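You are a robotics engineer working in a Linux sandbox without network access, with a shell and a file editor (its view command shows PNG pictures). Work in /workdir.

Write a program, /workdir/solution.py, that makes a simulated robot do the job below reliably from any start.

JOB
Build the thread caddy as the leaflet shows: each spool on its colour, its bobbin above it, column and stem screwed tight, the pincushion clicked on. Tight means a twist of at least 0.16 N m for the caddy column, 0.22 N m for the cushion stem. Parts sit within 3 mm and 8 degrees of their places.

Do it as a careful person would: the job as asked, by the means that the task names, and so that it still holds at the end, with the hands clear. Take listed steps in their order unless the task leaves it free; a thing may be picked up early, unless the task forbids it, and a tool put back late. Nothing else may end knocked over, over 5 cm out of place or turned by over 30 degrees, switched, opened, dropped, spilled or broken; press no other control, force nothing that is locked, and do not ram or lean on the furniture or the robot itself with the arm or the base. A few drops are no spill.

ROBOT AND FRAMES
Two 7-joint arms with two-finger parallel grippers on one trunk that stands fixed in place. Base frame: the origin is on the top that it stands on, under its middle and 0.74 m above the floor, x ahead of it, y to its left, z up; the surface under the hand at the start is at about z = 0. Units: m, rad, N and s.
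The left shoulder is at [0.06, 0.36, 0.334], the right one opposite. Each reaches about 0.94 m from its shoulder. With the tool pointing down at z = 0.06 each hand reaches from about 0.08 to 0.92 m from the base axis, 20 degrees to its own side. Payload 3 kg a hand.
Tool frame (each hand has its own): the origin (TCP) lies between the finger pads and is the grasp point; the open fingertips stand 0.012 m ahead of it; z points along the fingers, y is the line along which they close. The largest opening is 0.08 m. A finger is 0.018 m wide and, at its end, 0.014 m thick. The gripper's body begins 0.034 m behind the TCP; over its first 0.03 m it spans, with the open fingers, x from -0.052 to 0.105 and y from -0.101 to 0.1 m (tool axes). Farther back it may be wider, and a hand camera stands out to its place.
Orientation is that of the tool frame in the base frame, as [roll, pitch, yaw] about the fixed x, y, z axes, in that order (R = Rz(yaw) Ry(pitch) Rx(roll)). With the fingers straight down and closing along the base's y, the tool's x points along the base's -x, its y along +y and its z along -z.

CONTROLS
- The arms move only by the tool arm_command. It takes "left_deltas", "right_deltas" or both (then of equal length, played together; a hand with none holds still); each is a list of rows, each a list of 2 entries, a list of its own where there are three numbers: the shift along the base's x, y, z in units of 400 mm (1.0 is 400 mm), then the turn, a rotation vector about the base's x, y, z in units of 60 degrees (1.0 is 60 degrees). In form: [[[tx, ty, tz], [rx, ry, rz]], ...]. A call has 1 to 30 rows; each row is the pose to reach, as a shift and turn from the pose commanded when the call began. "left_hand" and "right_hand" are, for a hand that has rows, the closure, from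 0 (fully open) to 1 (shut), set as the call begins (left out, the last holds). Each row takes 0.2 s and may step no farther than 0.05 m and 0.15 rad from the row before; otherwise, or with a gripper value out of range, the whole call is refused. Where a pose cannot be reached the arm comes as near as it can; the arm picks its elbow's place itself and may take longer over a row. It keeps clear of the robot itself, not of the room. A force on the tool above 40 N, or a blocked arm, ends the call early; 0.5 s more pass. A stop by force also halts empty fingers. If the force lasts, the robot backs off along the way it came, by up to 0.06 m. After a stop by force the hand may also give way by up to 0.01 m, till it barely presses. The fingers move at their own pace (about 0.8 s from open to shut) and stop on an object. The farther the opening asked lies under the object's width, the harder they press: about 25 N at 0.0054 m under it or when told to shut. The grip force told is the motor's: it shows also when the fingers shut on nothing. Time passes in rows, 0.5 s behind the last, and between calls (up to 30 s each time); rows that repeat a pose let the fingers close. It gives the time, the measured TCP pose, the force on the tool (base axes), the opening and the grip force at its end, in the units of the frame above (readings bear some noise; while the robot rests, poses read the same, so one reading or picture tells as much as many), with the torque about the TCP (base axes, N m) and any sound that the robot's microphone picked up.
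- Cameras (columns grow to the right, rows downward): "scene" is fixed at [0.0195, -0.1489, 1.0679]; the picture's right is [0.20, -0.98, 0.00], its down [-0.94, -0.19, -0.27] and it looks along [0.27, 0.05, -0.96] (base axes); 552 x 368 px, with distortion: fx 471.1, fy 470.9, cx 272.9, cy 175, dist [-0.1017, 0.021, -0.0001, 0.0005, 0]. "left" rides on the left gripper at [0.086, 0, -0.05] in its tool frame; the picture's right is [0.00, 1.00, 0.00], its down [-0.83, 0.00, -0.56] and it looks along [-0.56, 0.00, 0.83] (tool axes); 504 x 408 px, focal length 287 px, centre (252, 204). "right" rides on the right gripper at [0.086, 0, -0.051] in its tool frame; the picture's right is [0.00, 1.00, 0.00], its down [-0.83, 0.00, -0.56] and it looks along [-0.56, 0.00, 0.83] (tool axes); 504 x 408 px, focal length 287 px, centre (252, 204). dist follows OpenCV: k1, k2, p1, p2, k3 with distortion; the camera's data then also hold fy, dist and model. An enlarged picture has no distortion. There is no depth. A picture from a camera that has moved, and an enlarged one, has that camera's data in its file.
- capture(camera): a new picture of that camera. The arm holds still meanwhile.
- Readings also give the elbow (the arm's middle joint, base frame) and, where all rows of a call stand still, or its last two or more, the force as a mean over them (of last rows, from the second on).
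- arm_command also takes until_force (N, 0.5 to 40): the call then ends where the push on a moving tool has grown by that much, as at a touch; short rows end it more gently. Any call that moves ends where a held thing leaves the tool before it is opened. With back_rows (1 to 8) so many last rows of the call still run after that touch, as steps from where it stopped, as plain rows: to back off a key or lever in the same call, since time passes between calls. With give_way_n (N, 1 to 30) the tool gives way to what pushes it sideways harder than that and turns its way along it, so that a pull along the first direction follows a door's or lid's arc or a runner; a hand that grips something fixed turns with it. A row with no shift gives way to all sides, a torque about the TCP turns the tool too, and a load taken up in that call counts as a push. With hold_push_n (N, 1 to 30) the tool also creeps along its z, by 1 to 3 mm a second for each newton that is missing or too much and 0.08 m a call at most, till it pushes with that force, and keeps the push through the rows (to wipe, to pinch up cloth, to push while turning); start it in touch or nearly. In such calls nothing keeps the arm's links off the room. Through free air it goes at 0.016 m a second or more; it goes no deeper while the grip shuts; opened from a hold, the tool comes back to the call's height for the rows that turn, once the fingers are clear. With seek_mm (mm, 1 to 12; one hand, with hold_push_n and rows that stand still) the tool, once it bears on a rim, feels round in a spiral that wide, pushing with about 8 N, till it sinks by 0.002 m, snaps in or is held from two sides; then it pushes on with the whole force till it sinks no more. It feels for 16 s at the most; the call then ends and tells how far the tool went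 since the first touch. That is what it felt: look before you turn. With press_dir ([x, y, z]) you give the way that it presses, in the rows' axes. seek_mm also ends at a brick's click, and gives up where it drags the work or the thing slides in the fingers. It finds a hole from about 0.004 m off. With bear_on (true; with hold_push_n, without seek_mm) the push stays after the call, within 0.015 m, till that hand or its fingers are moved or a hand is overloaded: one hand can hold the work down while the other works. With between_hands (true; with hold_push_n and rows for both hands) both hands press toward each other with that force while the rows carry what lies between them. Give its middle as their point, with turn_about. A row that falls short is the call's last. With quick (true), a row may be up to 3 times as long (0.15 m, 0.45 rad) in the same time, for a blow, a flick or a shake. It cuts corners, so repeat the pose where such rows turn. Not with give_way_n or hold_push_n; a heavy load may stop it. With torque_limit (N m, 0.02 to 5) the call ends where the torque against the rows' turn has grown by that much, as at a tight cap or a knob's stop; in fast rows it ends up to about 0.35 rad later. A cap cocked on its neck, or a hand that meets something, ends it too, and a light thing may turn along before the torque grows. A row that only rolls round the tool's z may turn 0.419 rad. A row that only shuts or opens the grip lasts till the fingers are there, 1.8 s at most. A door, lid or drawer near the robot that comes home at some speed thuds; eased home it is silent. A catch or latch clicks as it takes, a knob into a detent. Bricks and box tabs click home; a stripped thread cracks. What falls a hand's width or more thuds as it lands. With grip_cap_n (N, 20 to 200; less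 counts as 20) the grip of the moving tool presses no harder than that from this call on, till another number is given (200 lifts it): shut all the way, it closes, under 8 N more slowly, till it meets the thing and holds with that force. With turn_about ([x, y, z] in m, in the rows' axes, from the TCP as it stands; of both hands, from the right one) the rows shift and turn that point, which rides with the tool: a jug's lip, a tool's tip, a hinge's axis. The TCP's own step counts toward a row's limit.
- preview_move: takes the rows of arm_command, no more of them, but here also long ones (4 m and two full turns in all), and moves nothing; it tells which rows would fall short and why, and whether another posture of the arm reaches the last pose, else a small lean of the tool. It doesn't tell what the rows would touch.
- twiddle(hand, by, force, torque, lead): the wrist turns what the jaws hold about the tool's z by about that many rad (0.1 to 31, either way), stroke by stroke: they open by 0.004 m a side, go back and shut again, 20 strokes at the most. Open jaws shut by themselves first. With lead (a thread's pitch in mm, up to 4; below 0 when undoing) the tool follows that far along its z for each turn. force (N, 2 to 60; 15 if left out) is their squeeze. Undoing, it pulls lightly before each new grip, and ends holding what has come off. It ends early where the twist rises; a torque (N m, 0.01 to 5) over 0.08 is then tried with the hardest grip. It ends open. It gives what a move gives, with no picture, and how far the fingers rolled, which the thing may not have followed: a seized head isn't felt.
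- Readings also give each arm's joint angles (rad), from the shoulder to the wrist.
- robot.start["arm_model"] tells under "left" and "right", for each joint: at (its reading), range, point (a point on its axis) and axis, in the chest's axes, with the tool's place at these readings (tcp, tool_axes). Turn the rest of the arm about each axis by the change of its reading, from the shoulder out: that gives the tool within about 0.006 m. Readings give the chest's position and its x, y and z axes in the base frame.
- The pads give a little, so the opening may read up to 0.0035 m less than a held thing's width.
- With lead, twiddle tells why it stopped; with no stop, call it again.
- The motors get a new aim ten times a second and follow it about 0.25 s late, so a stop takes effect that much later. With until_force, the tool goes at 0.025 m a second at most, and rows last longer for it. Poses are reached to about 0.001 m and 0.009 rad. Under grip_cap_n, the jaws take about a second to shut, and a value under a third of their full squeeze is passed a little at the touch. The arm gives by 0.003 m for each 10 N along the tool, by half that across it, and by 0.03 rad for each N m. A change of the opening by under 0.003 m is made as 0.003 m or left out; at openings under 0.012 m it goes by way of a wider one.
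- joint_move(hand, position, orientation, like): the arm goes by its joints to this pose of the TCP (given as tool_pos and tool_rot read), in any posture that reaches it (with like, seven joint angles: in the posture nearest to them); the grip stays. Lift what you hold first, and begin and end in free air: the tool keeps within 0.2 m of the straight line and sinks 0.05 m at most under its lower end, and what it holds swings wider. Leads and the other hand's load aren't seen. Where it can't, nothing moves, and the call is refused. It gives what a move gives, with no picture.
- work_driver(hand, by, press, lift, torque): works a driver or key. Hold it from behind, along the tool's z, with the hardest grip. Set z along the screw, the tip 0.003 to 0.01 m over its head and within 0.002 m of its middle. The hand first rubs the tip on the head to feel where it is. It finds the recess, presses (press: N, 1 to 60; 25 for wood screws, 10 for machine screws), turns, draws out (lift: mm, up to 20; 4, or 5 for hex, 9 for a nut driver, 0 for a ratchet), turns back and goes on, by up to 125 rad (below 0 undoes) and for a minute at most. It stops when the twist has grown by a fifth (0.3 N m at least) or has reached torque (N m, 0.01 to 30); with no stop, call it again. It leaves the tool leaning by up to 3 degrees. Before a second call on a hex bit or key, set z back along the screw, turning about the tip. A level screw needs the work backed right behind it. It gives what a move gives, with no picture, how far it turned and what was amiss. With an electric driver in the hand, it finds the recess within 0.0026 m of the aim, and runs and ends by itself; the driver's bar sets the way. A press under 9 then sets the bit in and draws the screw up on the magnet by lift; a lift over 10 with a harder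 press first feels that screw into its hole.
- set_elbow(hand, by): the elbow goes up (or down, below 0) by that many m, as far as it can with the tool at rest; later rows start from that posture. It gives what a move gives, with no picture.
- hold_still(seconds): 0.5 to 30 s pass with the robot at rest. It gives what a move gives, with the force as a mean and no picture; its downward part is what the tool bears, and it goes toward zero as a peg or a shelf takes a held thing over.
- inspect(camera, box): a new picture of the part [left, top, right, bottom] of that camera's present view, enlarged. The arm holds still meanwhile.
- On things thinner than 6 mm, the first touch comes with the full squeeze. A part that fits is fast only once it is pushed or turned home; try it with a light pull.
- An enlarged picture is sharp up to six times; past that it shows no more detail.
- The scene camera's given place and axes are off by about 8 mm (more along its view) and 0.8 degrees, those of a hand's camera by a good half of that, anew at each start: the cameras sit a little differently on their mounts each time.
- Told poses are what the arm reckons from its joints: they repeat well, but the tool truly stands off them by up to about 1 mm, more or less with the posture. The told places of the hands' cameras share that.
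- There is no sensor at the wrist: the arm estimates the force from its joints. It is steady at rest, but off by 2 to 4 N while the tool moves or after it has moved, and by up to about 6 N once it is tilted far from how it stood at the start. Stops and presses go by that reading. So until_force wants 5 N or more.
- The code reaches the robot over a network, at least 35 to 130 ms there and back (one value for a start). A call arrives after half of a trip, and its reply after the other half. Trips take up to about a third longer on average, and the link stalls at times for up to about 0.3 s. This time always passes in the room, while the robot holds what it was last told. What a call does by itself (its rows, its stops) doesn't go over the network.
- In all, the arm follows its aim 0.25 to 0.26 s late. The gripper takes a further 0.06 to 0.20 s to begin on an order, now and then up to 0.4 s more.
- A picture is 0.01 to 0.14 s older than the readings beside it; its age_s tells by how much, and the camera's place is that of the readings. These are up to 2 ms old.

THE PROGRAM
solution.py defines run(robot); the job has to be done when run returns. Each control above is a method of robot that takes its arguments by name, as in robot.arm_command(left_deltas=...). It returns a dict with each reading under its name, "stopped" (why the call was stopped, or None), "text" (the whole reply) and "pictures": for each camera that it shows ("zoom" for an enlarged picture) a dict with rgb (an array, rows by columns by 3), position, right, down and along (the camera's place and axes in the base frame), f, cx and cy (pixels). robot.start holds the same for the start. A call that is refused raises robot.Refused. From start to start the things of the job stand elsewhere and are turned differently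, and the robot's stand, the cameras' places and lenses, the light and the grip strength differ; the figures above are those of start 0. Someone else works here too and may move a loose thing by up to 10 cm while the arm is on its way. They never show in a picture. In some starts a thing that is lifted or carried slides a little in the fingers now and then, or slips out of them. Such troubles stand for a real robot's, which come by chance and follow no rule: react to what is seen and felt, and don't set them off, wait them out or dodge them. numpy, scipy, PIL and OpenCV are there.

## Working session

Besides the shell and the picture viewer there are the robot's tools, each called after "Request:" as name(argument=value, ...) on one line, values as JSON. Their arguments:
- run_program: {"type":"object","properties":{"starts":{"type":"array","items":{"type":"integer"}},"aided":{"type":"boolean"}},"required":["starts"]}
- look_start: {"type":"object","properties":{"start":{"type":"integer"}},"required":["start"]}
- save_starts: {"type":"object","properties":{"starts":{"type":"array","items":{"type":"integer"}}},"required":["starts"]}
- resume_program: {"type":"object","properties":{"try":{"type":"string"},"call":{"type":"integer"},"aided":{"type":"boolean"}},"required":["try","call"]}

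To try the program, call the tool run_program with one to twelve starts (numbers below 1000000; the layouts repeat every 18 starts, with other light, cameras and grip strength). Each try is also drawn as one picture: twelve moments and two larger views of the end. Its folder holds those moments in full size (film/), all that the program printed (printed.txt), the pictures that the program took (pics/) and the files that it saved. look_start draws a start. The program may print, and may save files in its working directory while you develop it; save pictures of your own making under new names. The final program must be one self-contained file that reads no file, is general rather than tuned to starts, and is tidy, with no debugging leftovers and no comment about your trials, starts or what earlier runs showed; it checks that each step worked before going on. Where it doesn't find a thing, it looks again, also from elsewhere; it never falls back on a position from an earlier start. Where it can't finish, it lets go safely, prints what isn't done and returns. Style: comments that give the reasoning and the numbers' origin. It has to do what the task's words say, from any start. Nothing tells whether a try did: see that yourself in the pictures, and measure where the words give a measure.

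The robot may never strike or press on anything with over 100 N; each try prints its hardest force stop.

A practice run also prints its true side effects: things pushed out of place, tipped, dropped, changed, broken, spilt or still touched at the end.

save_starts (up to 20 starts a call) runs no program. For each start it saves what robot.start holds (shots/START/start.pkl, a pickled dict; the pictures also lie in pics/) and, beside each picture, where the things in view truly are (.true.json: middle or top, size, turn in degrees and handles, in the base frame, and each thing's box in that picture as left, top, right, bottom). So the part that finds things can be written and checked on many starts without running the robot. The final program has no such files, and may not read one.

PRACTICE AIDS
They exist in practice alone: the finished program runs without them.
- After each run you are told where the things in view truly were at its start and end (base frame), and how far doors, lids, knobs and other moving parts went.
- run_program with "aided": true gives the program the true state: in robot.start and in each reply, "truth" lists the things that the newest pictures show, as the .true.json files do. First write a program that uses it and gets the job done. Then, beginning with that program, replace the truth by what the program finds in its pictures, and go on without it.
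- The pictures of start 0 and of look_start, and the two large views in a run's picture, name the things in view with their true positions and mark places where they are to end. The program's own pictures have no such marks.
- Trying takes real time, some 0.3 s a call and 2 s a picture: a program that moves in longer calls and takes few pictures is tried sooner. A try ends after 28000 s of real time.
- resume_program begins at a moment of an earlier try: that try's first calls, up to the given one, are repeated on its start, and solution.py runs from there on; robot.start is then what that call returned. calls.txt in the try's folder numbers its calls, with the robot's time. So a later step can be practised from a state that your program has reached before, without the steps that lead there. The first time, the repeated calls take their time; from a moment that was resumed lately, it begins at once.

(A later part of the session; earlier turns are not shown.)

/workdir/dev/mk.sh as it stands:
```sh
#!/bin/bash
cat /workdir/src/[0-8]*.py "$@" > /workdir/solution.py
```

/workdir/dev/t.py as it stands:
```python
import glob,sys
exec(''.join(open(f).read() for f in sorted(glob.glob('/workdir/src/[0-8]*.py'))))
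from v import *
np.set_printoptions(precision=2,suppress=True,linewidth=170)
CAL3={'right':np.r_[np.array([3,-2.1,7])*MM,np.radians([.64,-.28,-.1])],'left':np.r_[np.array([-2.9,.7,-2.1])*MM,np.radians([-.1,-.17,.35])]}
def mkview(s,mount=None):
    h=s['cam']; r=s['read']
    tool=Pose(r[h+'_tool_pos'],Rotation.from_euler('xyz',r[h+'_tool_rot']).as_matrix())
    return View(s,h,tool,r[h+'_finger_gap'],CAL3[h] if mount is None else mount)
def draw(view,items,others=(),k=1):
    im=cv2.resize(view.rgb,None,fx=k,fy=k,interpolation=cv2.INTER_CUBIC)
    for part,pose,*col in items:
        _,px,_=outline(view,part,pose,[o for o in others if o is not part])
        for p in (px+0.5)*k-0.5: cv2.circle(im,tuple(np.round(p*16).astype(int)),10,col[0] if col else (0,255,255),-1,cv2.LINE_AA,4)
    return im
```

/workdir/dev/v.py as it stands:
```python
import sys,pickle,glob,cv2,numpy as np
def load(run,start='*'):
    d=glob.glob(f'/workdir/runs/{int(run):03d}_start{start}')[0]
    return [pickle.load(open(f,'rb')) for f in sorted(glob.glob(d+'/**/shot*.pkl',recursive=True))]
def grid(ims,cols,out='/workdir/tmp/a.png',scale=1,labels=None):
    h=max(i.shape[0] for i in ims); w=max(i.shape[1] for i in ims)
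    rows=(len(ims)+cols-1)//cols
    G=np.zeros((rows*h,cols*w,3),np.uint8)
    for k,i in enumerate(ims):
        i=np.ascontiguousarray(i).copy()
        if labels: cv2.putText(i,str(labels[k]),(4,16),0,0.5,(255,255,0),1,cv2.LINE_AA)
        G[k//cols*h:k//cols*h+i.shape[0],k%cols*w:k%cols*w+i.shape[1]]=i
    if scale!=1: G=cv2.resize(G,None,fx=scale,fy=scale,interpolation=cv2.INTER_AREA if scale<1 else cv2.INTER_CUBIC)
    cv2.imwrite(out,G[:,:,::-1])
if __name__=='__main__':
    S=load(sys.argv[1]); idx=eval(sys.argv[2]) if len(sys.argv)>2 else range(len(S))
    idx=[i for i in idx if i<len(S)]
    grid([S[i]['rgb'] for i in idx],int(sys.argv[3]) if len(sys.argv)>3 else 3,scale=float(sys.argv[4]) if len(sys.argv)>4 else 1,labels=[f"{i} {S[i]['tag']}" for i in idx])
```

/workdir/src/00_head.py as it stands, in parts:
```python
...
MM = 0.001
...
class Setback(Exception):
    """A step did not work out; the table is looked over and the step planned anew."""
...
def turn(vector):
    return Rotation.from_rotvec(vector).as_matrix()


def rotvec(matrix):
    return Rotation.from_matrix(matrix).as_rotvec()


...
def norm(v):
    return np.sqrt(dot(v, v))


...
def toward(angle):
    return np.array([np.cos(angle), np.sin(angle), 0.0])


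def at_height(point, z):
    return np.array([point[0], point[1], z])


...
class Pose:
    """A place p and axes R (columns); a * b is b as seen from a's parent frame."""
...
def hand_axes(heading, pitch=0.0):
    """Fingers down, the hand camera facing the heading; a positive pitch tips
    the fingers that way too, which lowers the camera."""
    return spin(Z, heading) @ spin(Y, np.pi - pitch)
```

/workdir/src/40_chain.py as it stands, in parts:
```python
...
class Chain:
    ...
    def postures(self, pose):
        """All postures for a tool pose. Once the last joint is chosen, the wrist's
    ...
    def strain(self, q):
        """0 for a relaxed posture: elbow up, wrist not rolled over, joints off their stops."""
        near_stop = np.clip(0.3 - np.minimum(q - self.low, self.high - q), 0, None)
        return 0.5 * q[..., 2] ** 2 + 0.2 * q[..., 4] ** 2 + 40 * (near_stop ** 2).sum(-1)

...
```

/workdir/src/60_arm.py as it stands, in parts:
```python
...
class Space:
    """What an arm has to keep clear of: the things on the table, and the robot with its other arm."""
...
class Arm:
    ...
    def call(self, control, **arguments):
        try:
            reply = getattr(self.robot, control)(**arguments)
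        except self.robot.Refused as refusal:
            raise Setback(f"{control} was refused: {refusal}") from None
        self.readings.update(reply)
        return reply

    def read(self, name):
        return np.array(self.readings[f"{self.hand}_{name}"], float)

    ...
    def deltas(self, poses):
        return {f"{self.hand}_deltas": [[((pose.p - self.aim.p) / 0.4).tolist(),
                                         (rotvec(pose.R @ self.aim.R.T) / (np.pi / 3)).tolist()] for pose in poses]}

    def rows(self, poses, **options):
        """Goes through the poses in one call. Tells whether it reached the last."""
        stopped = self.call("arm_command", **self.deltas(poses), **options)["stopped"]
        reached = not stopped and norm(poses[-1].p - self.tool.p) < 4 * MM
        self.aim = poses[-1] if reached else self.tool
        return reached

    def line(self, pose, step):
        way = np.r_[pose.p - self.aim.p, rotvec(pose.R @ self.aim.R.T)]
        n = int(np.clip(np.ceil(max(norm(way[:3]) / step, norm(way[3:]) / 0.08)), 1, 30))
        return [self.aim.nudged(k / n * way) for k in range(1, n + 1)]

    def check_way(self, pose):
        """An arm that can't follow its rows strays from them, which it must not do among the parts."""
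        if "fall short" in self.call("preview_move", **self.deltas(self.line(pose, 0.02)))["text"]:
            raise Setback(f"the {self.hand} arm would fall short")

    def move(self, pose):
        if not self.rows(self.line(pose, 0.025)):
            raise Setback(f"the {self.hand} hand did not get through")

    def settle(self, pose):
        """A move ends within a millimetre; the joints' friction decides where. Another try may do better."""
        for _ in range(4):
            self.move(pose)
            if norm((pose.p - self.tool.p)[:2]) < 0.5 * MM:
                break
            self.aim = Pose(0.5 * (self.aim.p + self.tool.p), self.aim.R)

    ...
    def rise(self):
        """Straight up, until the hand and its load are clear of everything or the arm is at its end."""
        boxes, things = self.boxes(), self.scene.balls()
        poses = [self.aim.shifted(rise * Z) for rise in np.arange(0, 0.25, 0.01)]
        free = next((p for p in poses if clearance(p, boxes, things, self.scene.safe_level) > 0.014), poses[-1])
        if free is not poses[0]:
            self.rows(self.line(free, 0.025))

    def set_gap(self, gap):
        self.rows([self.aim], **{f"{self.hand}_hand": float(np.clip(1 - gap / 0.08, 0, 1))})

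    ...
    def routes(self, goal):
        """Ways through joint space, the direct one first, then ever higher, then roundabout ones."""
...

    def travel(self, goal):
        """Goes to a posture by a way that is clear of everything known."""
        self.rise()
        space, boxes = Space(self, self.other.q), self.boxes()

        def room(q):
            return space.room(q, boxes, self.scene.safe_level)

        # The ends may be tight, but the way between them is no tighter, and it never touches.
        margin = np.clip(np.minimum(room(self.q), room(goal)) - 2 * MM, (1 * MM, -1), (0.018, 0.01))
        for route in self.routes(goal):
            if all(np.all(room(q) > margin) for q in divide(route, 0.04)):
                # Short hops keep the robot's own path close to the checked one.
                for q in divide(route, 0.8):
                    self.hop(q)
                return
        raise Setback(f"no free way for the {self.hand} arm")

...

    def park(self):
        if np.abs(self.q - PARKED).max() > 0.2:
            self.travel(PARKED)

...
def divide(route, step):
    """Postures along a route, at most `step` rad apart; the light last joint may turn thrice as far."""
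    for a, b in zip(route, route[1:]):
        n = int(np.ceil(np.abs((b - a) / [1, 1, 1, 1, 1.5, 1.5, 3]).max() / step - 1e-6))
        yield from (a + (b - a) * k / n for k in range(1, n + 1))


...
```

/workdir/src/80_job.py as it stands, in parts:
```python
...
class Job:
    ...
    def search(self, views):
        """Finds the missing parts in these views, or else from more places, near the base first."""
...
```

```bash
cd /workdir && grep -v "TEXT\|shot\|^     " runs/015_start22/log.txt | sed -n '200,217p;243,262p' | cut -c1-260 | sed 's/  */ /g'; grep -h "REFUSED" runs/015_start*/log.txt | cut -c1-330 | sed 's/REFUSED [0-9]*//' | sort | uniq -c | sort -rn | head -8;  grep -h " dq " runs/015_start*/log.txt | cut -c1-120
```

```text
 c202 t386 r joint -> [419.7 200.2 370.4] gap 39.2 F[ 0.9 -1.4 -0.6] g0 
 c204 t387 r joint -> [477.4 -43.4 406.1] gap 39.2 F[ 0.6 2.1 -0.9] g0 
 c205 t389 r joint -> [ 419.4 -249.9 369.5] gap 39.2 F[-0.2 1.7 0.5] g0 
 MISSING []
 c207 t392 r joint -> [ 495.9 -437.3 509.6] gap 39.2 F[ 0.6 2.2 -0.4] g0 
 c208 t394 r joint -> [ 433. -677.7 601.1] gap 39.2 F[-0.2 1.2 -1.5] g0 
 c209 t395 r joint -> [ 246.9 -791.6 713.4] gap 39.2 F[ 1.6 0.1 -0.6] g0 
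 HOLD 0.50 [12.99 0.39 44.06 | sw -15.7 side -0.2]
 DEST None l 3.40 hd 109 p 0.27 d0
 c211 t405 l joint -> [517.9 497.9 683. ] gap 27.7 F[ 0.5 0.7 -0.3] g38 
 c212 t407 l joint -> [499.3 114.2 647.3] gap 27.7 F[-0.5 -1.6 0.4] g38 
 c213 t410 l joint -> [ 225.7 -152.4 616.6] gap 27.7 F[-0.6 0.8 1.9] g38 
 c214 t412 l joint -> [241. -80.6 297.4] gap 27.7 F[-0.6 -0.8 1.9] g38 
 REFUSED 215 joint_move joint_move was refused: it found no way there; nothing moved
 c216 t419 l arm_c -> [298.1 226.6 171.4] gap 27.7 F[-1.2 -2.4 -0.9] g38 
 HOLD 0.67 [13.68 -0.11 39.70 | sw -21.9 side -0.2]
 DEST None l 3.54 hd -171 p 0.38 d9
 SETBACK in advance : no free way for the left arm
 c249 t474 r joint -> [ 432.9 -677.3 601.5] gap 39.2 F[ 0.3 0.8 -1.4] g0 
 c250 t475 r joint -> [ 245.9 -791.2 713.1] gap 39.2 F[ 1.2 -0.2 -1.3] g0 
 HOLD 0.54 [11.03 0.27 45.54 | sw -9.6 side -0.1]
 DEST None l 4.87 hd 109 p 0.17 d0
 REFUSED 252 joint_move joint_move was refused: it found no way there; nothing moved
 c253 t490 l arm_c -> [521. 505.5 616.3] gap 27.4 F[ 0. -1.1 0.8] g38 
 REFUSED 254 joint_move joint_move was refused: it found no way there; nothing moved
 c255 t497 l arm_c -> [549.8 301.2 520.9] gap 27.4 F[-0.7 0.9 1.1] g38 
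 c256 t501 l arm_c -> [488.2 190.4 562.5] gap 27.4 F[ 0. 0.1 -0.6] g38 
 c257 t503 l joint -> [269.4 13.3 573.9] gap 27.4 F[ 1.4 -1. -0.9] g38 dq 1.97 
 REFUSED 258 joint_move joint_move was refused: it found no way there; nothing moved
 c259 t510 l arm_c -> [245.2 24.4 250.6] gap 27.4 F[-2.2 -1.4 1. ] g38 
 c260 t516 l arm_c -> [302.6 80.3 250. ] gap 27.4 F[-2.3 -1.1 0.6] g38 
 c261 t519 l arm_c -> [307.3 57.6 340.2] gap 27.4 F[-0.2 -0.6 0. ] g38 
 REFUSED 262 joint_move joint_move was refused: it found no way there; nothing moved
 c263 t526 l arm_c -> [171. 161.4 89.2] gap 27.4 F[-2.5 -0.9 3.1] g38 
 c264 t528 l arm_c -> [162.7 191.7 71.6] gap 27.4 F[-1.8 -0.6 4.5] g38 stopped in row 8 (left hand): the force on the tool passed its limit at 83 N (the readings are from after the stop); the commanded pose is now the mea
 SETBACK in advance : the left arm did not get through
 RECOVER
 c265 t530 l hold_ {'seconds': 1.0} -> [163.1 192.6 70.9] gap 27.4 F[-1.1 0.1 3.8] g38 
     24    joint_move joint_move was refused: it found no way there; nothing moved
  c233 t414 l joint  -> [638.1 292.6 506.4] gap 38.9 F[ 1.1  0.2 -0.6] g0 dq 0.27 
  c300 t502 l joint  -> [650.  325.4 490.8] gap 30.5 F[ 0.2 -0.2 -0.1] g0 dq 0.21 
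  c37 t65 r joint  -> [ 601.9 -168.6  402.7] gap 79.9 F[-2.6  2.   1.3] g0 dq 0.25 
  c44 t79 l joint  -> [338.5 -22.  190. ] gap 79.9 F[-1.6  1.5  1.3] g0 dq 0.31 
  c3 t4 r joint  -> [ 535.7 -582.9  675.4] gap 79.9 F[ 0.3  1.  -0.6] g0 dq 0.36 
  c220 t430 l joint  -> [370.2  18.9 354.3] gap 27.4 F[ 0.3 -2.  -1.6] g37 dq 0.16 
  c257 t503 l joint  -> [269.4  13.3 573.9] gap 27.4 F[ 1.4 -1.  -0.9] g38 dq 1.97 
  c650 t1036 l joint  -> [414.  182.7 172.7] gap 30.6 F[-0.1  0.3  0.5] g0 dq 0.47 
  c690 t1079 r joint  -> [239.8   7.6 118.6] gap 30.6 F[ 0.3 -0.2  1.1] g0 dq 0.18 
  c832 t1256 r joint  -> [ 603.  -346.7  504.5] gap 39.2 F[ 0.1 -0.9 -1.1] g0 dq 0.26 
  c897 t1354 l joint  -> [706.3 259.1 502.9] gap 31.0 F[ 2.8 -2.3 -2.9] g0 dq 0.16 
  c30 t54 r joint  -> [248.8  49.5 189. ] gap 80.1 F[-1.2  1.2  0.6] g0 dq 0.19 
  c32 t56 r joint  -> [231.4  66.6 189. ] gap 80.1 F[ 1.6 -0.8 -0.6] g0 dq 0.27 
  c34 t59 r joint  -> [262.3 102.6 191.6] gap 80.1 F[-0.9 -1.3  0. ] g0 dq 0.17 
  c37 t66 r joint  -> [ 640.2 -313.8  523.2] gap 80.1 F[-0.9 -1.3  0.8] g0 dq 0.33 
  c191 t370 r joint  -> [255.2  40.9 160. ] gap 29.0 F[-1.9 -0.5  1.4] g33 dq 0.15 
  c417 t655 r joint  -> [558.1 -87.7 383.8] gap 30.8 F[-1.1  0.4  0. ] g0 dq 0.18 
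  c591 t970 r joint  -> [ 535.7 -506.   652.3] gap 39.2 F[-0.4  1.  -0.7] g0 dq 0.33 
```

```bash
cd /workdir && grep -n -B12 -A3 "did not get through" runs/015_start20/log.txt | grep -v "TEXT" | cut -c1-330 | sed 's/  */ /g' | head -40; grep -n -B8 "no free way" runs/015_start22/log.txt | tail -12 | cut -c1-200; head -c 1500 runs/015_start22/calls.txt
```

```text
297- shot 51 f 984
298- LOCATE 0.69 red spool [346.1 -155.0 3.9 | ax 0.0 0.0 | yaw -0.6]
299- c218 t402 l arm_c -> [ 346.6 -154.2 78.9] gap 37.9 F[-1.2 1.1 1.1] g0 
300- shot 52 f 623
301- LOCATE 0.76 red spool [345.7 -155.4 4.2 | ax 0.0 0.0 | yaw -0.6]
302- c220 t403 l arm_c -> [ 346.3 -155.5 70.9] gap 37.9 F[ 0.1 -0.9 1.4] g0 
303- c221 t404 l arm_c -> [ 346.5 -155.3 70.8] gap 37.9 F[-0.8 0. 1.8] g0 
304- c222 t405 l arm_c -> [ 345.4 -155.5 72.1] gap 37.9 F[-0.7 -0.3 2.3] g0 
305- c223 t406 l arm_c {'until_force': 7} -> [ 345.6 -155.6 50.2] gap 37.9 F[-2. 0. 3.2] g0 
306- FEEL left 1.0
307- c224 t407 l arm_c {'left_hand': 1.0} -> [ 345.7 -155.6 49. ] gap 27.7 F[-2.1 -1. 3.1] g25 
308- c225 t408 l arm_c -> [ 345.7 -154.8 134.6] gap 0.0 F[-2. 1.3 1.9] g19 stopped in row 4 (left hand): the held thing left the tool; the commanded pose is now the measured one
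309: SETBACK in advance : the left hand did not get through
310- RECOVER
311- c226 t410 l hold_ {'seconds': 1.0} -> [ 345.7 -154.8 134.6] gap 0.0 F[-2. 1.5 2.1] g20 
312- c227 t411 r hold_ {'seconds': 1.0} -> [ 247.7 -791. 712.9] gap 39.1 F[-2.2 -0.1 1.2] g0 
--
585- cushion [439.4 289.2 4.0 | ax 0.0 0.0 | yaw -1.4]
586- MISSING []
587- PLAN yellow bobbin ('yellow bobbin', 'l 2.79 hd 50 p -0.86 d0', 'l 1.78 hd -47 p -0.86 d0', 'None') 8.4s
588- c416 t685 r joint -> [ 496.9 -438.3 509.2] gap 30.7 F[-2.5 0.4 1.1] g0 
589- c417 t688 r joint -> [ 433.4 -677.8 600.1] gap 30.7 F[-1.1 -0.5 0.4] g0 
590- c418 t689 r joint -> [ 246.4 -791.1 713.2] gap 30.7 F[-0.5 1.1 1.9] g0 
591- c419 t691 l arm_c {'left_hand': 0.61875} -> [246.7 790.9 712.4] gap 30.4 F[ 1.2 -0.6 1.9] g0 
592- c420 t693 l joint -> [654.7 362.7 642.1] gap 30.4 F[0. 0.9 0.9] g0 
593- c421 t696 l joint -> [ 586.4 -145.8 374.9] gap 30.4 F[-1.3 0.1 3.2] g0 
594- REFUSED 422 joint_move joint_move was refused: it found no way there; nothing moved
595- c423 t702 l arm_c -> [ 192.1 -344. 142.7] gap 30.4 F[-1.8 0.4 0.2] g0 
597: SETBACK in advance : the left arm did not get through
598- RECOVER
599- c424 t704 l hold_ {'seconds': 1.0} -> [ 192.2 -344. 142.9] gap 30.4 F[-1.8 0.3 0.2] g0 
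600- c425 t705 r hold_ {'seconds': 1.0} -> [ 246.8 -790.4 713. ] gap 30.7 F[-1.4 0.9 0.9] g0 
--
746- cushion [439.8 288.8 4.0 | ax 0.0 0.0 | yaw -3.9]
747- MISSING []
748- PLAN yellow bobbin ('yellow bobbin', 'l 4.78 hd 50 p -0.86 d0', 'l 1.78 hd -38 p -0.86 d0', 'None') 8.2s
749- c523 t879 r joint -> [ 496.1 -437.6 508.1] gap 30.7 F[-1.3 2.7 0.5] g0 
750- c524 t881 r joint -> [ 433. -678.7 599.9] gap 30.7 F[-1.2 1.2 0.2] g0 
751- c525 t882 r joint -> [ 245.9 -791.5 713.1] gap 30.7 F[-0.7 -0.3 -0.1] g0 
752- c526 t883 l arm_c {'left_hand': 0.61875} -> [246.6 790.8 712.9] gap 30.4 F[-0.4 -0.2 3.4] g0 
594-  DEST None l 5.34 hd  110 p 0.25 d0
595:  SETBACK in advance : no free way for the left arm
--
1585-  FEEL left 0.4
1586-  c845 t1270 l arm_c {'left_hand': 1.0} -> [194.2 485.   21.8] gap 19.4 F[1.  0.3 3.2] g38  
1587-     TEXT stops so far: 1, the hardest at 83 N
1588-  c846 t1272 l arm_c  -> [194.5 484.8 132.1] gap 19.4 F[0.  2.6 1.4] g38  
1589-     TEXT stops so far: 1, the hardest at 83 N
1590-  shot 184 f 494
1591-  HOLD 0.82 [-9.46 -0.04 16.50 | sw 29.2 side 0.0]
1592-  DEST [414.6 180.9 0.0 | ax 0.0 0.0 | yaw 0.0] l 1.50 hd   32 p -0.51 d0
1593:  SETBACK in advance : no free way for the left arm
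1 1.0 s arm_command
2 2.6 s joint_move
3 4.3 s joint_move
4 6.6 s joint_move
5 8.2 s joint_move
6 8.2 s capture
7 10.3 s joint_move
8 10.4 s capture
9 13.0 s joint_move
10 15.6 s joint_move
11 15.6 s capture
12 17.2 s joint_move
13 18.7 s joint_move
14 18.7 s capture
15 20.6 s joint_move
16 22.5 s joint_move
17 24.3 s joint_move
18 26.6 s joint_move
19 28.5 s joint_move
20 28.6 s capture
21 30.9 s joint_move
22 30.9 s capture
23 33.5 s joint_move
24 36.1 s joint_move
25 36.1 s capture
26 38.5 s joint_move
27 40.2 s joint_move
28 40.2 s capture
29 47.7 s joint_move
30 49.5 s joint_move
31 49.5 s inspect
32 51.8 s joint_move
33 51.8 s inspect
34 54.6 s joint_move
35 54.7 s inspect
36 57.9 s joint_move
37 61.0 s joint_move
38 61.1 s inspect
39 64.0 s joint_move
40 66.9 s joint_move
41 68.9 s joint_move
42 70.9 s joint_move
43 72.7 s joint_move
44 72.7 s inspect
45 74.1 s joint_move
46 74.2 s inspect
47 77.2 s joint_move
48 80.2 s joint_move
49 80.2 s inspect
50 81.5 s joint_move
51 81.5 s inspect
52 96.7 s arm_command
53 98.7 s joint_move
54 100.5 s joint_move
55 100.6 s inspect
56 100.7 s preview_move
57 102.0 s arm_command
58 102.0 s inspect
59 102.8 s arm_command
60 105.4 s arm_command
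61 106.3 s arm_command
62 108.1 s arm_command
63 108.1 s inspect
64 110.8 s joint_move
65 113.2 s joint_move
66 113.2 s inspect
67 113.6 s preview_move
68 115.1 s arm_command
69 117.9 s arm_command
70 118.8 s arm_command
71 120.5 s arm_command
72 122.9 s joint_move
73 125.5 s joint_move
74 127.
```

```bash
cd /workdir && cat dev/e9.py dev/s12.py | head -120; grep -h PREVIEW runs/015_start{18,20}/log.txt | sort | uniq -c | cut -c1-520 | head -5
```

```text
def best_q(arm,pose):
    ps=arm.chain.postures(pose)
    return ps[arm.chain.strain(ps).argmin()] if len(ps) else None
def go(arm,pose):
    q=best_q(arm,pose)
    if q is None: return False
    try:
        for p in divide([arm.q,q],0.8): arm.hop(p)
        return True
    except Setback: return False
def run(robot):
    import re
    job=Job(robot); L,R=job.arms; OUT=[]
    for arm in job.arms: arm.move(Pose(at_height(arm.tool.p, 0.4), arm.tool.R))
    rng=np.random.default_rng(1)
    for arm in (R,L):
        side=1 if arm is L else -1
        arm.other.park()
        for target,name,starts in ((arm.other.chain.shoulder,'other',[(0.42,-side*0.15,0.34),(0.40,-side*0.33,0.34)]),(arm.chain.shoulder,'own',[(0.45,side*0.36,0.34),(0.33,side*0.1,0.34)]),(np.zeros(3),'post',[(0.36,0,0.34)])):
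          for st in starts:
            for hd in rng.uniform(-np.pi,np.pi,3):
                if not go(arm,Pose(st,hand_axes(hd,0))): continue
                for k in range(6):
                    # first down to the level and tilted, then toward the target
                    T=arm.tool; b=bearing(T.p-target); h=hd+rng.uniform(-.5,.5)
                    pitch=rng.choice([0,.4,.8,1.1])*(-1 if np.cos(h-b)>0 else 1)
                    z=rng.choice([0.025,0.06,0.12,0.2])
                    ax=hand_axes(h,pitch); mid=at_height(T.p,z); end=at_height(target+0.07*toward(b+rng.uniform(-1,1)),z)
                    poses=[Pose(T.p+(mid-T.p)*i/5,turn(rotvec(ax@T.R.T)*i/5)@T.R) for i in range(1,6)]+[Pose(mid+(end-mid)*i/25,ax) for i in range(1,26)]
                    rows=[[((p.p-T.p)/.4).tolist(),(rotvec(p.R@T.R.T)/(np.pi/3)).tolist()] for p in poses]
                    r=robot.preview_move(**{arm.hand+'_deltas':rows})
                    OUT.append(dict(hand=arm.hand,name=name,q=arm.q,oq=arm.other.q,poses=[(p.p,p.R) for p in poses],text=r['text'],gap=arm.gap))
        go(arm,Pose((0.42,side*0.2,0.4),hand_axes(0,0)))
    pickle.dump(OUT,open('oracle.pkl','wb'))
from s5 import *
import os
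class FakeRobot:
    def __init__(s,st): s.start=pickle.load(open(f'/workdir/shots/{st%18}/start.pkl','rb'))
def world(st):
    rb=FakeRobot(st); rd=dict(rb.start)
    sc=Scene(); arms=[Arm(rb,h,rd,sc) for h in HANDS]; arms[0].other,arms[1].other=arms[1],arms[0]
    for h in HANDS: rd[h+'_joint angles']=PARKED
    st_files=sorted(glob.glob(f'/workdir/runs/*_start{st}/state.pkl'))
    if st_files and not os.path.exists(f'../tmp/scene{st}.pkl'):
        D=pickle.load(open(st_files[-1],'rb')); d=([D['parts'][p.name][:2] if p.name in D['parts'] else None for p in (sc.base,*sc.parts)],D['trays'])
    else:
      try: d=pickle.load(open(f'../tmp/scene{st}.pkl','rb'))
      except FileNotFoundError:
        S,V,B,out=prep(st); sc.base.pose=B.pose; sc.find_trays(V); sc.find_parts(V)
        d=([(p.pose.p,p.pose.R) if p.pose else None for p in (sc.base,*sc.parts)],[(t.pose.p,t.pose.R) for t in sc.trays],sc.fixed); pickle.dump(d,open(f'../tmp/scene{st}.pkl','wb'))
    for p,x in zip((sc.base,*sc.parts),d[0]): p.pose=x and Pose(*x)
    sc.trays=[Part('tray').at(Pose(*x)) for x in d[1]]
    if len(sc.trays)==2: sc.fixed=np.vstack([POST,as_balls(sc.trays[0].pose(LEAFLET_ROOM),3*MM),as_balls(sc.trays[1].pose(CLOTH_ROOM),3*MM)])
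    sc.surveyed=True
    return sc,arms
def desc(w): 
    return f"{w.arm.hand[0]} {w.cost:.2f} hd {np.degrees(bearing(-w.tool.R[:,0])):4.0f} p {np.arcsin(-w.tool.R[2,0]):.2f} d{w.drop*1000:.0f}"
if __name__=='__main__':
  for st in map(int,sys.argv[1:]):
    sc,arms=world(st); print('START',st,sc.base.pose.p,len(sc.trays),len(sc.balls())); t0=time.time()
    for part in sc.parts:
        t=time.time(); line=f'{part.name:14}'; hard=False
        if part.pose is not None:
            line+=f'{part.pose.p[:2]}'
            for k in range(6):
                T=plan(arms,part)
                if T is None: line+=' FAIL'; hard=True; break
                hard|=T.cost>4 or T.spot is not None
                line+=f' | {T.part.name if T.part is not part else ""} {desc(T.take)} > {desc(T.put)}'
                if T.spot is None: break
                line+=f' to {T.spot.p[:2]}'; T.part.pose=T.spot
        else: line+=' MISSING'; hard=True
        if hard or os.environ.get('ALL'): print(line,f'{time.time()-t:.1f}s',flush=True)
        part.pose=part.home; part.fitted=True
    print('total %.0fs'%(time.time()-t0),flush=True)
      1   PREVIEW left hand would fall short: row 3, 4, 5, 6 (row 3: the arm would meet the robot's body; short by 0.011 m and 0.0 rad; no clear posture reaches the last pose from here; it does with the tool turned by [-0.192, 0.157, 0.087] rad about the base axes)
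      2   PREVIEW left hand would fall short: row 4, 5, 6, 7 (row 4: the arm would meet the robot's body; short by 0.018 m and 0.0 rad; no clear posture reaches the last pose from here; it does with the tool turned by [-0.192, 0.157, 0.087] rad about the base axes)
      1   PREVIEW left hand would fall short: row 5, 6 (row 5: the arm would meet the robot's body; short by 0.01 m and 0.0 rad; no clear posture reaches the last pose from here; it does with the tool turned by [-0.157, 0.157, 0.14] rad about the base axes)
      1   PREVIEW left hand would fall short: row 5, 6 (row 5: the arm would meet the robot's body; short by 0.011 m and 0.0 rad; no clear posture reaches the last pose from here; it does with the tool turned by [-0.157, 0.157, 0.14] rad about the base axes)
      1   PREVIEW right hand would fall short: row 5, 6 (row 5: the arm would meet the robot's body; short by 0.01 m and 0.0 rad; no clear posture reaches the last pose from here; it does with the tool turned by [-0.122, 0.192, 0.14] rad about the base axes)
```

```bash
cd /workdir
cat > dev/e10.py <<'E'


def run(robot):
    import pickle
    job=Job(robot); L,R=job.arms; OUT=[]
    for arm in job.arms: arm.rise()
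    for arm in job.arms: arm.set_gap(0.0305)
    axis=at_height(R.chain.shoulder,0)
    for arm in (R,L):
        arm.other.park()
        for b in np.radians((-100,-70,-35,7,45,80)):
          for facing,pitches in ((np.pi,(0.5,0.25,0.56)),(0,(-0.86,-0.5,-0.7,-0.95,-1.2))):
            space=Space(arm); best=None
            for r in (0.30,0.36):
                qs=arm.chain.postures(Pose(axis+r*toward(b)+0.34*Z,hand_axes(b+facing,pitches[0])))
                goal=arm.chain.postures(Pose(axis+0.135*toward(b)+0.02*Z,hand_axes(b+facing,pitches[0])))
                if not len(qs) or not len(goal): continue
                g=goal[arm.chain.strain(goal).argmin()]
                for q in qs[np.argsort(norm(qs-g))][:60:6]:
                    if space.room(q,arm.boxes(),0.29).min()>0.004: best=q; break
                if best is not None: break
            if best is None: print(arm.hand,np.degrees(b),facing,'no posture'); continue
            try: arm.travel(best)
            except Setback as e: print(arm.hand,np.degrees(b),facing,e); continue
            for pitch in pitches:
              for off,z in ((0,0.018),(0.35,0.018),(-0.35,0.018),(0,0.06),(0,0.14)):
                T=arm.aim; ax=hand_axes(b+facing+off,pitch); mid=axis+0.19*toward(b)+z*Z; end=axis+0.09*toward(b)+z*Z
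                poses=[Pose(T.p+(mid-T.p)*i/5,turn(rotvec(ax@T.R.T)*i/5)@T.R) for i in range(1,6)]+[Pose(mid+(end-mid)*i/25,ax) for i in range(1,26)]
                r=robot.preview_move(**arm.deltas(poses))
                OUT.append(dict(hand=arm.hand,b=b,facing=facing,pitch=pitch,off=off,z=z,q=arm.q,oq=arm.other.q,poses=[(p.p,p.R) for p in poses],text=r['text'],gap=arm.gap))
    pickle.dump(OUT,open('oracle.pkl','wb')); print(len(OUT))
E
python3 - <<'E'
p='/workdir/src/60_arm.py'; s=open(p).read()
old=s[s.index('    def travel(self, goal):'):s.index('    def park(self):')]
new='''    def free_route(self, goal):
        space, boxes = Space(self, self.other.q), self.boxes()

        def room(q):
            return space.room(q, boxes, self.scene.safe_level)

        # The ends may be tight, but the way between them is no tighter, and it never touches.
        margin = np.clip(np.minimum(room(self.q), room(goal)) - 2 * MM, (1 * MM, -1), (0.018, 0.01))
        for route in self.routes(goal):
            if all(np.all(room(q) > margin) for q in divide(route, 0.04)):
                return route
        raise Setback(f"no free way for the {self.hand} arm")

    def travel(self, goal):
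        """Goes to a posture by a way that is clear of everything known, in hops so short that the
        robot's own path stays close to it. If the arm takes up another posture, the rest is planned anew."""
        self.rise()
        for _ in range(5):
            for q in divide(self.free_route(goal), 0.8):
                self.hop(q)
                if np.abs(self.q - q).max() > 0.3:
                    break
            if norm(q - goal) < 1e-6:
                return
        raise Setback(f"the {self.hand} arm does not keep to its way")

    def hop(self, q):
        pose = self.chain.pose(q)
        try:
            stopped = self.call("joint_move", hand=self.hand, position=pose.p.tolist(), like=q.tolist(),
                                orientation=Rotation.from_matrix(pose.R).as_euler("xyz").tolist())["stopped"]
            self.aim = self.tool if stopped else pose
        except Setback:
            # joint_move keeps a hand's width from the robot's own parts; rows may come nearer.
            poses = [self.chain.pose(between) for between in divide([self.q, q], 0.035)]
            self.check_way(poses)
            stopped = not self.rows(poses)
        if stopped:
            raise Setback(f"the {self.hand} arm did not get through")

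'''
s=s.replace(old,new)
s=s.replace('''    def check_way(self, pose):
        """An arm that can't follow its rows strays from them, which it must not do among the parts."""
        if "fall short" in self.call("preview_move", **self.deltas(self.line(pose, 0.02)))["text"]:
''','''    def check_way(self, poses):
        """An arm that can't follow its rows strays from them, which it must not do among the parts."""
        if "fall short" in self.call("preview_move", **self.deltas(poses))["text"]:
''')
s=s.replace("def line(self, pose, step):","def line(self, pose, step=0.025):")
open(p,'w').write(s)
E
dev/mk.sh dev/e10.py; python3 -c "import solution"
```

```text
(no output)
```

```bash
cd /workdir && python3 - <<'E'
p='/workdir/src/60_arm.py'; s=open(p).read()
old=s[s.index('    def hop(self, q):'):s.index('    def park(self):')]
new='''    def hop(self, q):
        pose = self.chain.pose(q)
        try:
            reply = self.call("joint_move", hand=self.hand, position=pose.p.tolist(), like=q.tolist(),
                              orientation=Rotation.from_matrix(pose.R).as_euler("xyz").tolist())
        except Setback:
            # joint_move keeps a hand's width from the robot's own parts; rows may come nearer.
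            poses = [self.chain.pose(between) for between in divide([self.q, q], 0.025)]
            for i in range(0, len(poses), 30):
                self.check_way(poses[i:i + 30])
                self.go(poses[i:i + 30])
            return
        self.aim = self.tool if reply["stopped"] else pose
        if reply["stopped"]:
            raise Setback(f"the {self.hand} arm was stopped: {reply['stopped']}")

'''
s=s.replace(old,new)
old=s[s.index('    def move(self, pose):'):s.index('    def settle(self')]
new='''    def go(self, poses):
        if not self.rows(poses):
            raise Setback(f"the {self.hand} arm was stopped: {self.readings['stopped'] or 'it fell short'}")

    def move(self, pose):
        self.go(self.line(pose))

'''
s=s.replace(old,new)
open(p,'w').write(s)
E
dev/mk.sh dev/e10.py; python3 -c "import solution"
```

```text
(no output)
```

Request:
run_program(starts=[18], aided=true)

```text
start 18: the program ran to its end; ended at 226 s after 415 calls; force stops 0; side effects: none; picture: runs/016_start18/film.png
truly, at the start (base frame, m): caddy tier middle [0.383, -0.416, 0.043], turned -85.0 degrees; silk spool middle [0.283, -0.304, 0.029], turned -85.0 degrees; silk bobbin middle [0.179, 0.096, 0.01], turned -173.0 degrees; silk spool middle [0.369, 0.035, 0.029], turned -91.0 degrees; silk bobbin middle [0.281, -0.356, 0.01], turned 88.0 degrees; silk spool middle [0.296, 0.189, 0.029], turned -91.0 degrees; silk spool middle [0.294, 0.033, 0.029], turned -91.0 degrees; silk bobbin middle [0.234, -0.372, 0.01], turned 5.0 degrees; silk spool middle [0.343, -0.297, 0.029], turned -85.0 degrees; silk bobbin middle [0.196, 0.194, 0.01], turned -91.0 degrees; silk spool middle [0.295, 0.111, 0.029], turned -91.0 degrees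; silk bobbin middle [0.292, -0.413, 0.01], turned 23.0 degrees; silk spool middle [0.25, 0.184, 0.029], turned -117.0 degrees; silk bobbin middle [0.194, 0.032, 0.01], turned -91.0 degrees; silk spool middle [0.247, 0.085, 0.029], turned -75.0 degrees; silk bobbin middle [0.19, 0.14, 0.01], turned -91.0 degrees
truly, at the end (base frame, m): caddy tier middle [0.383, -0.416, 0.043], turned -85.0 degrees; silk spool middle [0.283, -0.304, 0.029], turned -85.0 degrees; silk bobbin middle [0.281, -0.356, 0.01], turned 88.0 degrees; silk bobbin middle [0.234, -0.372, 0.01], turned 5.0 degrees; silk spool middle [0.343, -0.297, 0.029], turned -85.0 degrees; silk bobbin middle [0.196, 0.194, 0.01], turned -91.0 degrees; silk bobbin middle [0.292, -0.413, 0.01], turned 23.0 degrees; silk spool middle [0.25, 0.184, 0.029], turned -117.0 degrees; silk bobbin middle [0.19, 0.14, 0.01], turned -91.0 degrees; cushion stem middle [0.408, -0.293, 0.047], turned -85.0 degrees; caddy foot middle [0.258, -0.126, 0.045], turned -85.0 degrees; silk tray middle [0.285, 0.111, 0.006], turned -91.0 degrees
left -100.0 3.141592653589793 no posture
left -100.0 0 no posture
left -70.0 3.141592653589793 no posture
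left -70.0 0 no posture
left -35.0 3.141592653589793 no posture
left -35.0 0 no posture
left 7.0 3.141592653589793 no posture
left 7.0 0 no posture
320
```

```bash
cd /workdir/dev && cat > o2.py <<'E'
from t import *
import re,pickle
D=pickle.load(open('/workdir/runs/016_start18/oracle.pkl','rb'))
axis=np.array([.06,-.36,0]); rows={}
for d in D:
    m=re.search(r'fall short: row ([\d, ]+) \(row (\d+): ([^;]*);',d['text'])
    if not m: t='  ok '; d['r']=0.09; d['why']='ok'
    else:
        rs=[int(x) for x in m.group(1).split(',')]; why=m.group(3); k=rs[0]
        d['r']=norm((d['poses'][k-1][0]-axis)[:2]); d['why']=why; d['k']=k
        t=f"{d['r']*1000:4.0f}"+('b' if 'body' in why else 'j' if 'joint' in why else '?') if k>5 else '  -'+str(k)+('b' if 'body' in why else 'j')
    rows.setdefault((d['pitch'],d['off'],d['z']),{})[d['hand'][0],round(np.degrees(d['b']))]=t
cols=sorted({c for r in rows.values() for c in r}); print(' '*22,cols)
for k,r in rows.items(): print('%5.2f %5.2f %5.3f'%k,'   ',' '.join(f"{r.get(c,''):>10}" for c in cols))
print({d['why'] for d in D})
pickle.dump(D,open('/workdir/tmp/o2.pkl','wb'))
E
OMP_NUM_THREADS=1 python3 o2.py
```

```text
                       [('l', 45), ('l', 80), ('r', -100), ('r', -70), ('r', -35), ('r', 7), ('r', 45), ('r', 80)]
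 0.50  0.00 0.018           122b       126?        -3j        -3j        -3j        -3b       150j       150j
 0.50  0.35 0.018           126b        -3b       134j       134j       134j        -3b       158b       158b
 0.50 -0.35 0.018           126b       126b        -2j        -2j        -2j        -2j       138j       138j
 0.50  0.00 0.060           122b       122b        -4j        -4j        -4j        -3b       166j       166j
 0.50  0.00 0.140           110?       114b        -5j        -5j        -5j        -3b       158b       158b
 0.25  0.00 0.018           138b        -4b        -3j        -3j        -3j        -2b        -4j        -4j
 0.25  0.35 0.018           142b        -3b       166j       166j       166j        -2b        -4b        -4b
 0.25 -0.35 0.018           142b       142b        -2j        -2j        -2j        -2j       186j       186j
 0.25  0.00 0.060           138b        -4b        -3j        -3j        -3j        -3b        -4b        -4j
 0.25  0.00 0.140           110?        -5b        -3j        -4j        -4j        -3b        -5b        -5j
 0.56  0.00 0.018           122b       118?        -3j        -3j        -3j        -3b       134j       134j
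 0.56  0.35 0.018           122b        -3b       134j       134j       134j        -3b       142b       142b
 0.56 -0.35 0.018           122b       122b        -2j        -2j        -2j        -2j       126j       126j
 0.56  0.00 0.060           122b       118?        -4j        -4j        -4j        -3b       150j       150j
 0.56  0.00 0.140           114b       114b        -5j        -5j        -5j        -4b       146b       146b
-0.86  0.00 0.018           126b       122b       110b       114b       118b       122b       126b       122b
-0.86  0.35 0.018           126b        -3j       110b       114b       118b       126b       126b       126b
-0.86 -0.35 0.018           126b       126b       114b       114b       118b       126b       126b       126b
-0.86  0.00 0.060           114b       114b       110b       102b       106b       114b       114b       114b
-0.86  0.00 0.140           114b       114b       110b       110b       110b       114b       138b       114b
-0.50  0.00 0.018           162b       162b       146b       150b       154b       158b       162b       162b
-0.50  0.35 0.018           162b       162b       146b       150b       154b       158b       162b       162b
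-0.50 -0.35 0.018           162b        -5b       146b       150b       154b       162b       162b       158b
-0.50  0.00 0.060           162b       158b       146b       146b       154b       158b       162b       174b
-0.50  0.00 0.140           114?       114?       150b       150b       150b       158b       162j       166b
-0.70  0.00 0.018           142b       142b       126b       130b       134b       138b       142b       142b
-0.70  0.35 0.018           142b        -5b       126b       130b       134b       142b       142b       146b
-0.70 -0.35 0.018           142b       142b       126b       130b       134b       142b       142b       142b
-0.70  0.00 0.060           114b       114b       118b       118b       118b       118b       118b       114b
-0.70  0.00 0.140           114b       122b       130b       134b       134b       134b       154b       122b
-0.95  0.00 0.018           118b       114b       102b       102b       110b       114b       114b       114b
-0.95  0.35 0.018           118b        -3j       102b       106b       110b       118b       118b       118b
-0.95 -0.35 0.018           118b       118b       110b       106b       110b       114b       118b       118b
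-0.95  0.00 0.060           114b       114b       110b       102b       106b       114b       114b       114b
-0.95  0.00 0.140           114b       114b       102b       106b       106b       114b       130b       114b
-1.20  0.00 0.018            90b        -5b        ok         ok         ok         ok         90b        ok 
-1.20  0.35 0.018            94b        -3j        ok         ok         90b        94b        94b        -5b
-1.20 -0.35 0.018            94b        94b       102b        ok         ok         90b        94b        94b
-1.20  0.00 0.060           114b       114b       106b       102b       106b       110b       114b       110b
-1.20  0.00 0.140           114b       114b       102b       102b       106b       110b       114b       110b
{'ok', 'joint 2, 7 at its end (1 is at the shoulder)', 'joint 4 at its end (1 is at the shoulder)', 'joint 7 at its end (1 is at the shoulder)', 'joint 4, 7 at its end (1 is at the shoulder)', 'joint 1, 2 at its end (1 is at the shoulder)', "the arm would meet the robot's body", 'joint 5 at its end (1 is at the shoulder)', 'the arm would meet the other arm'}
```

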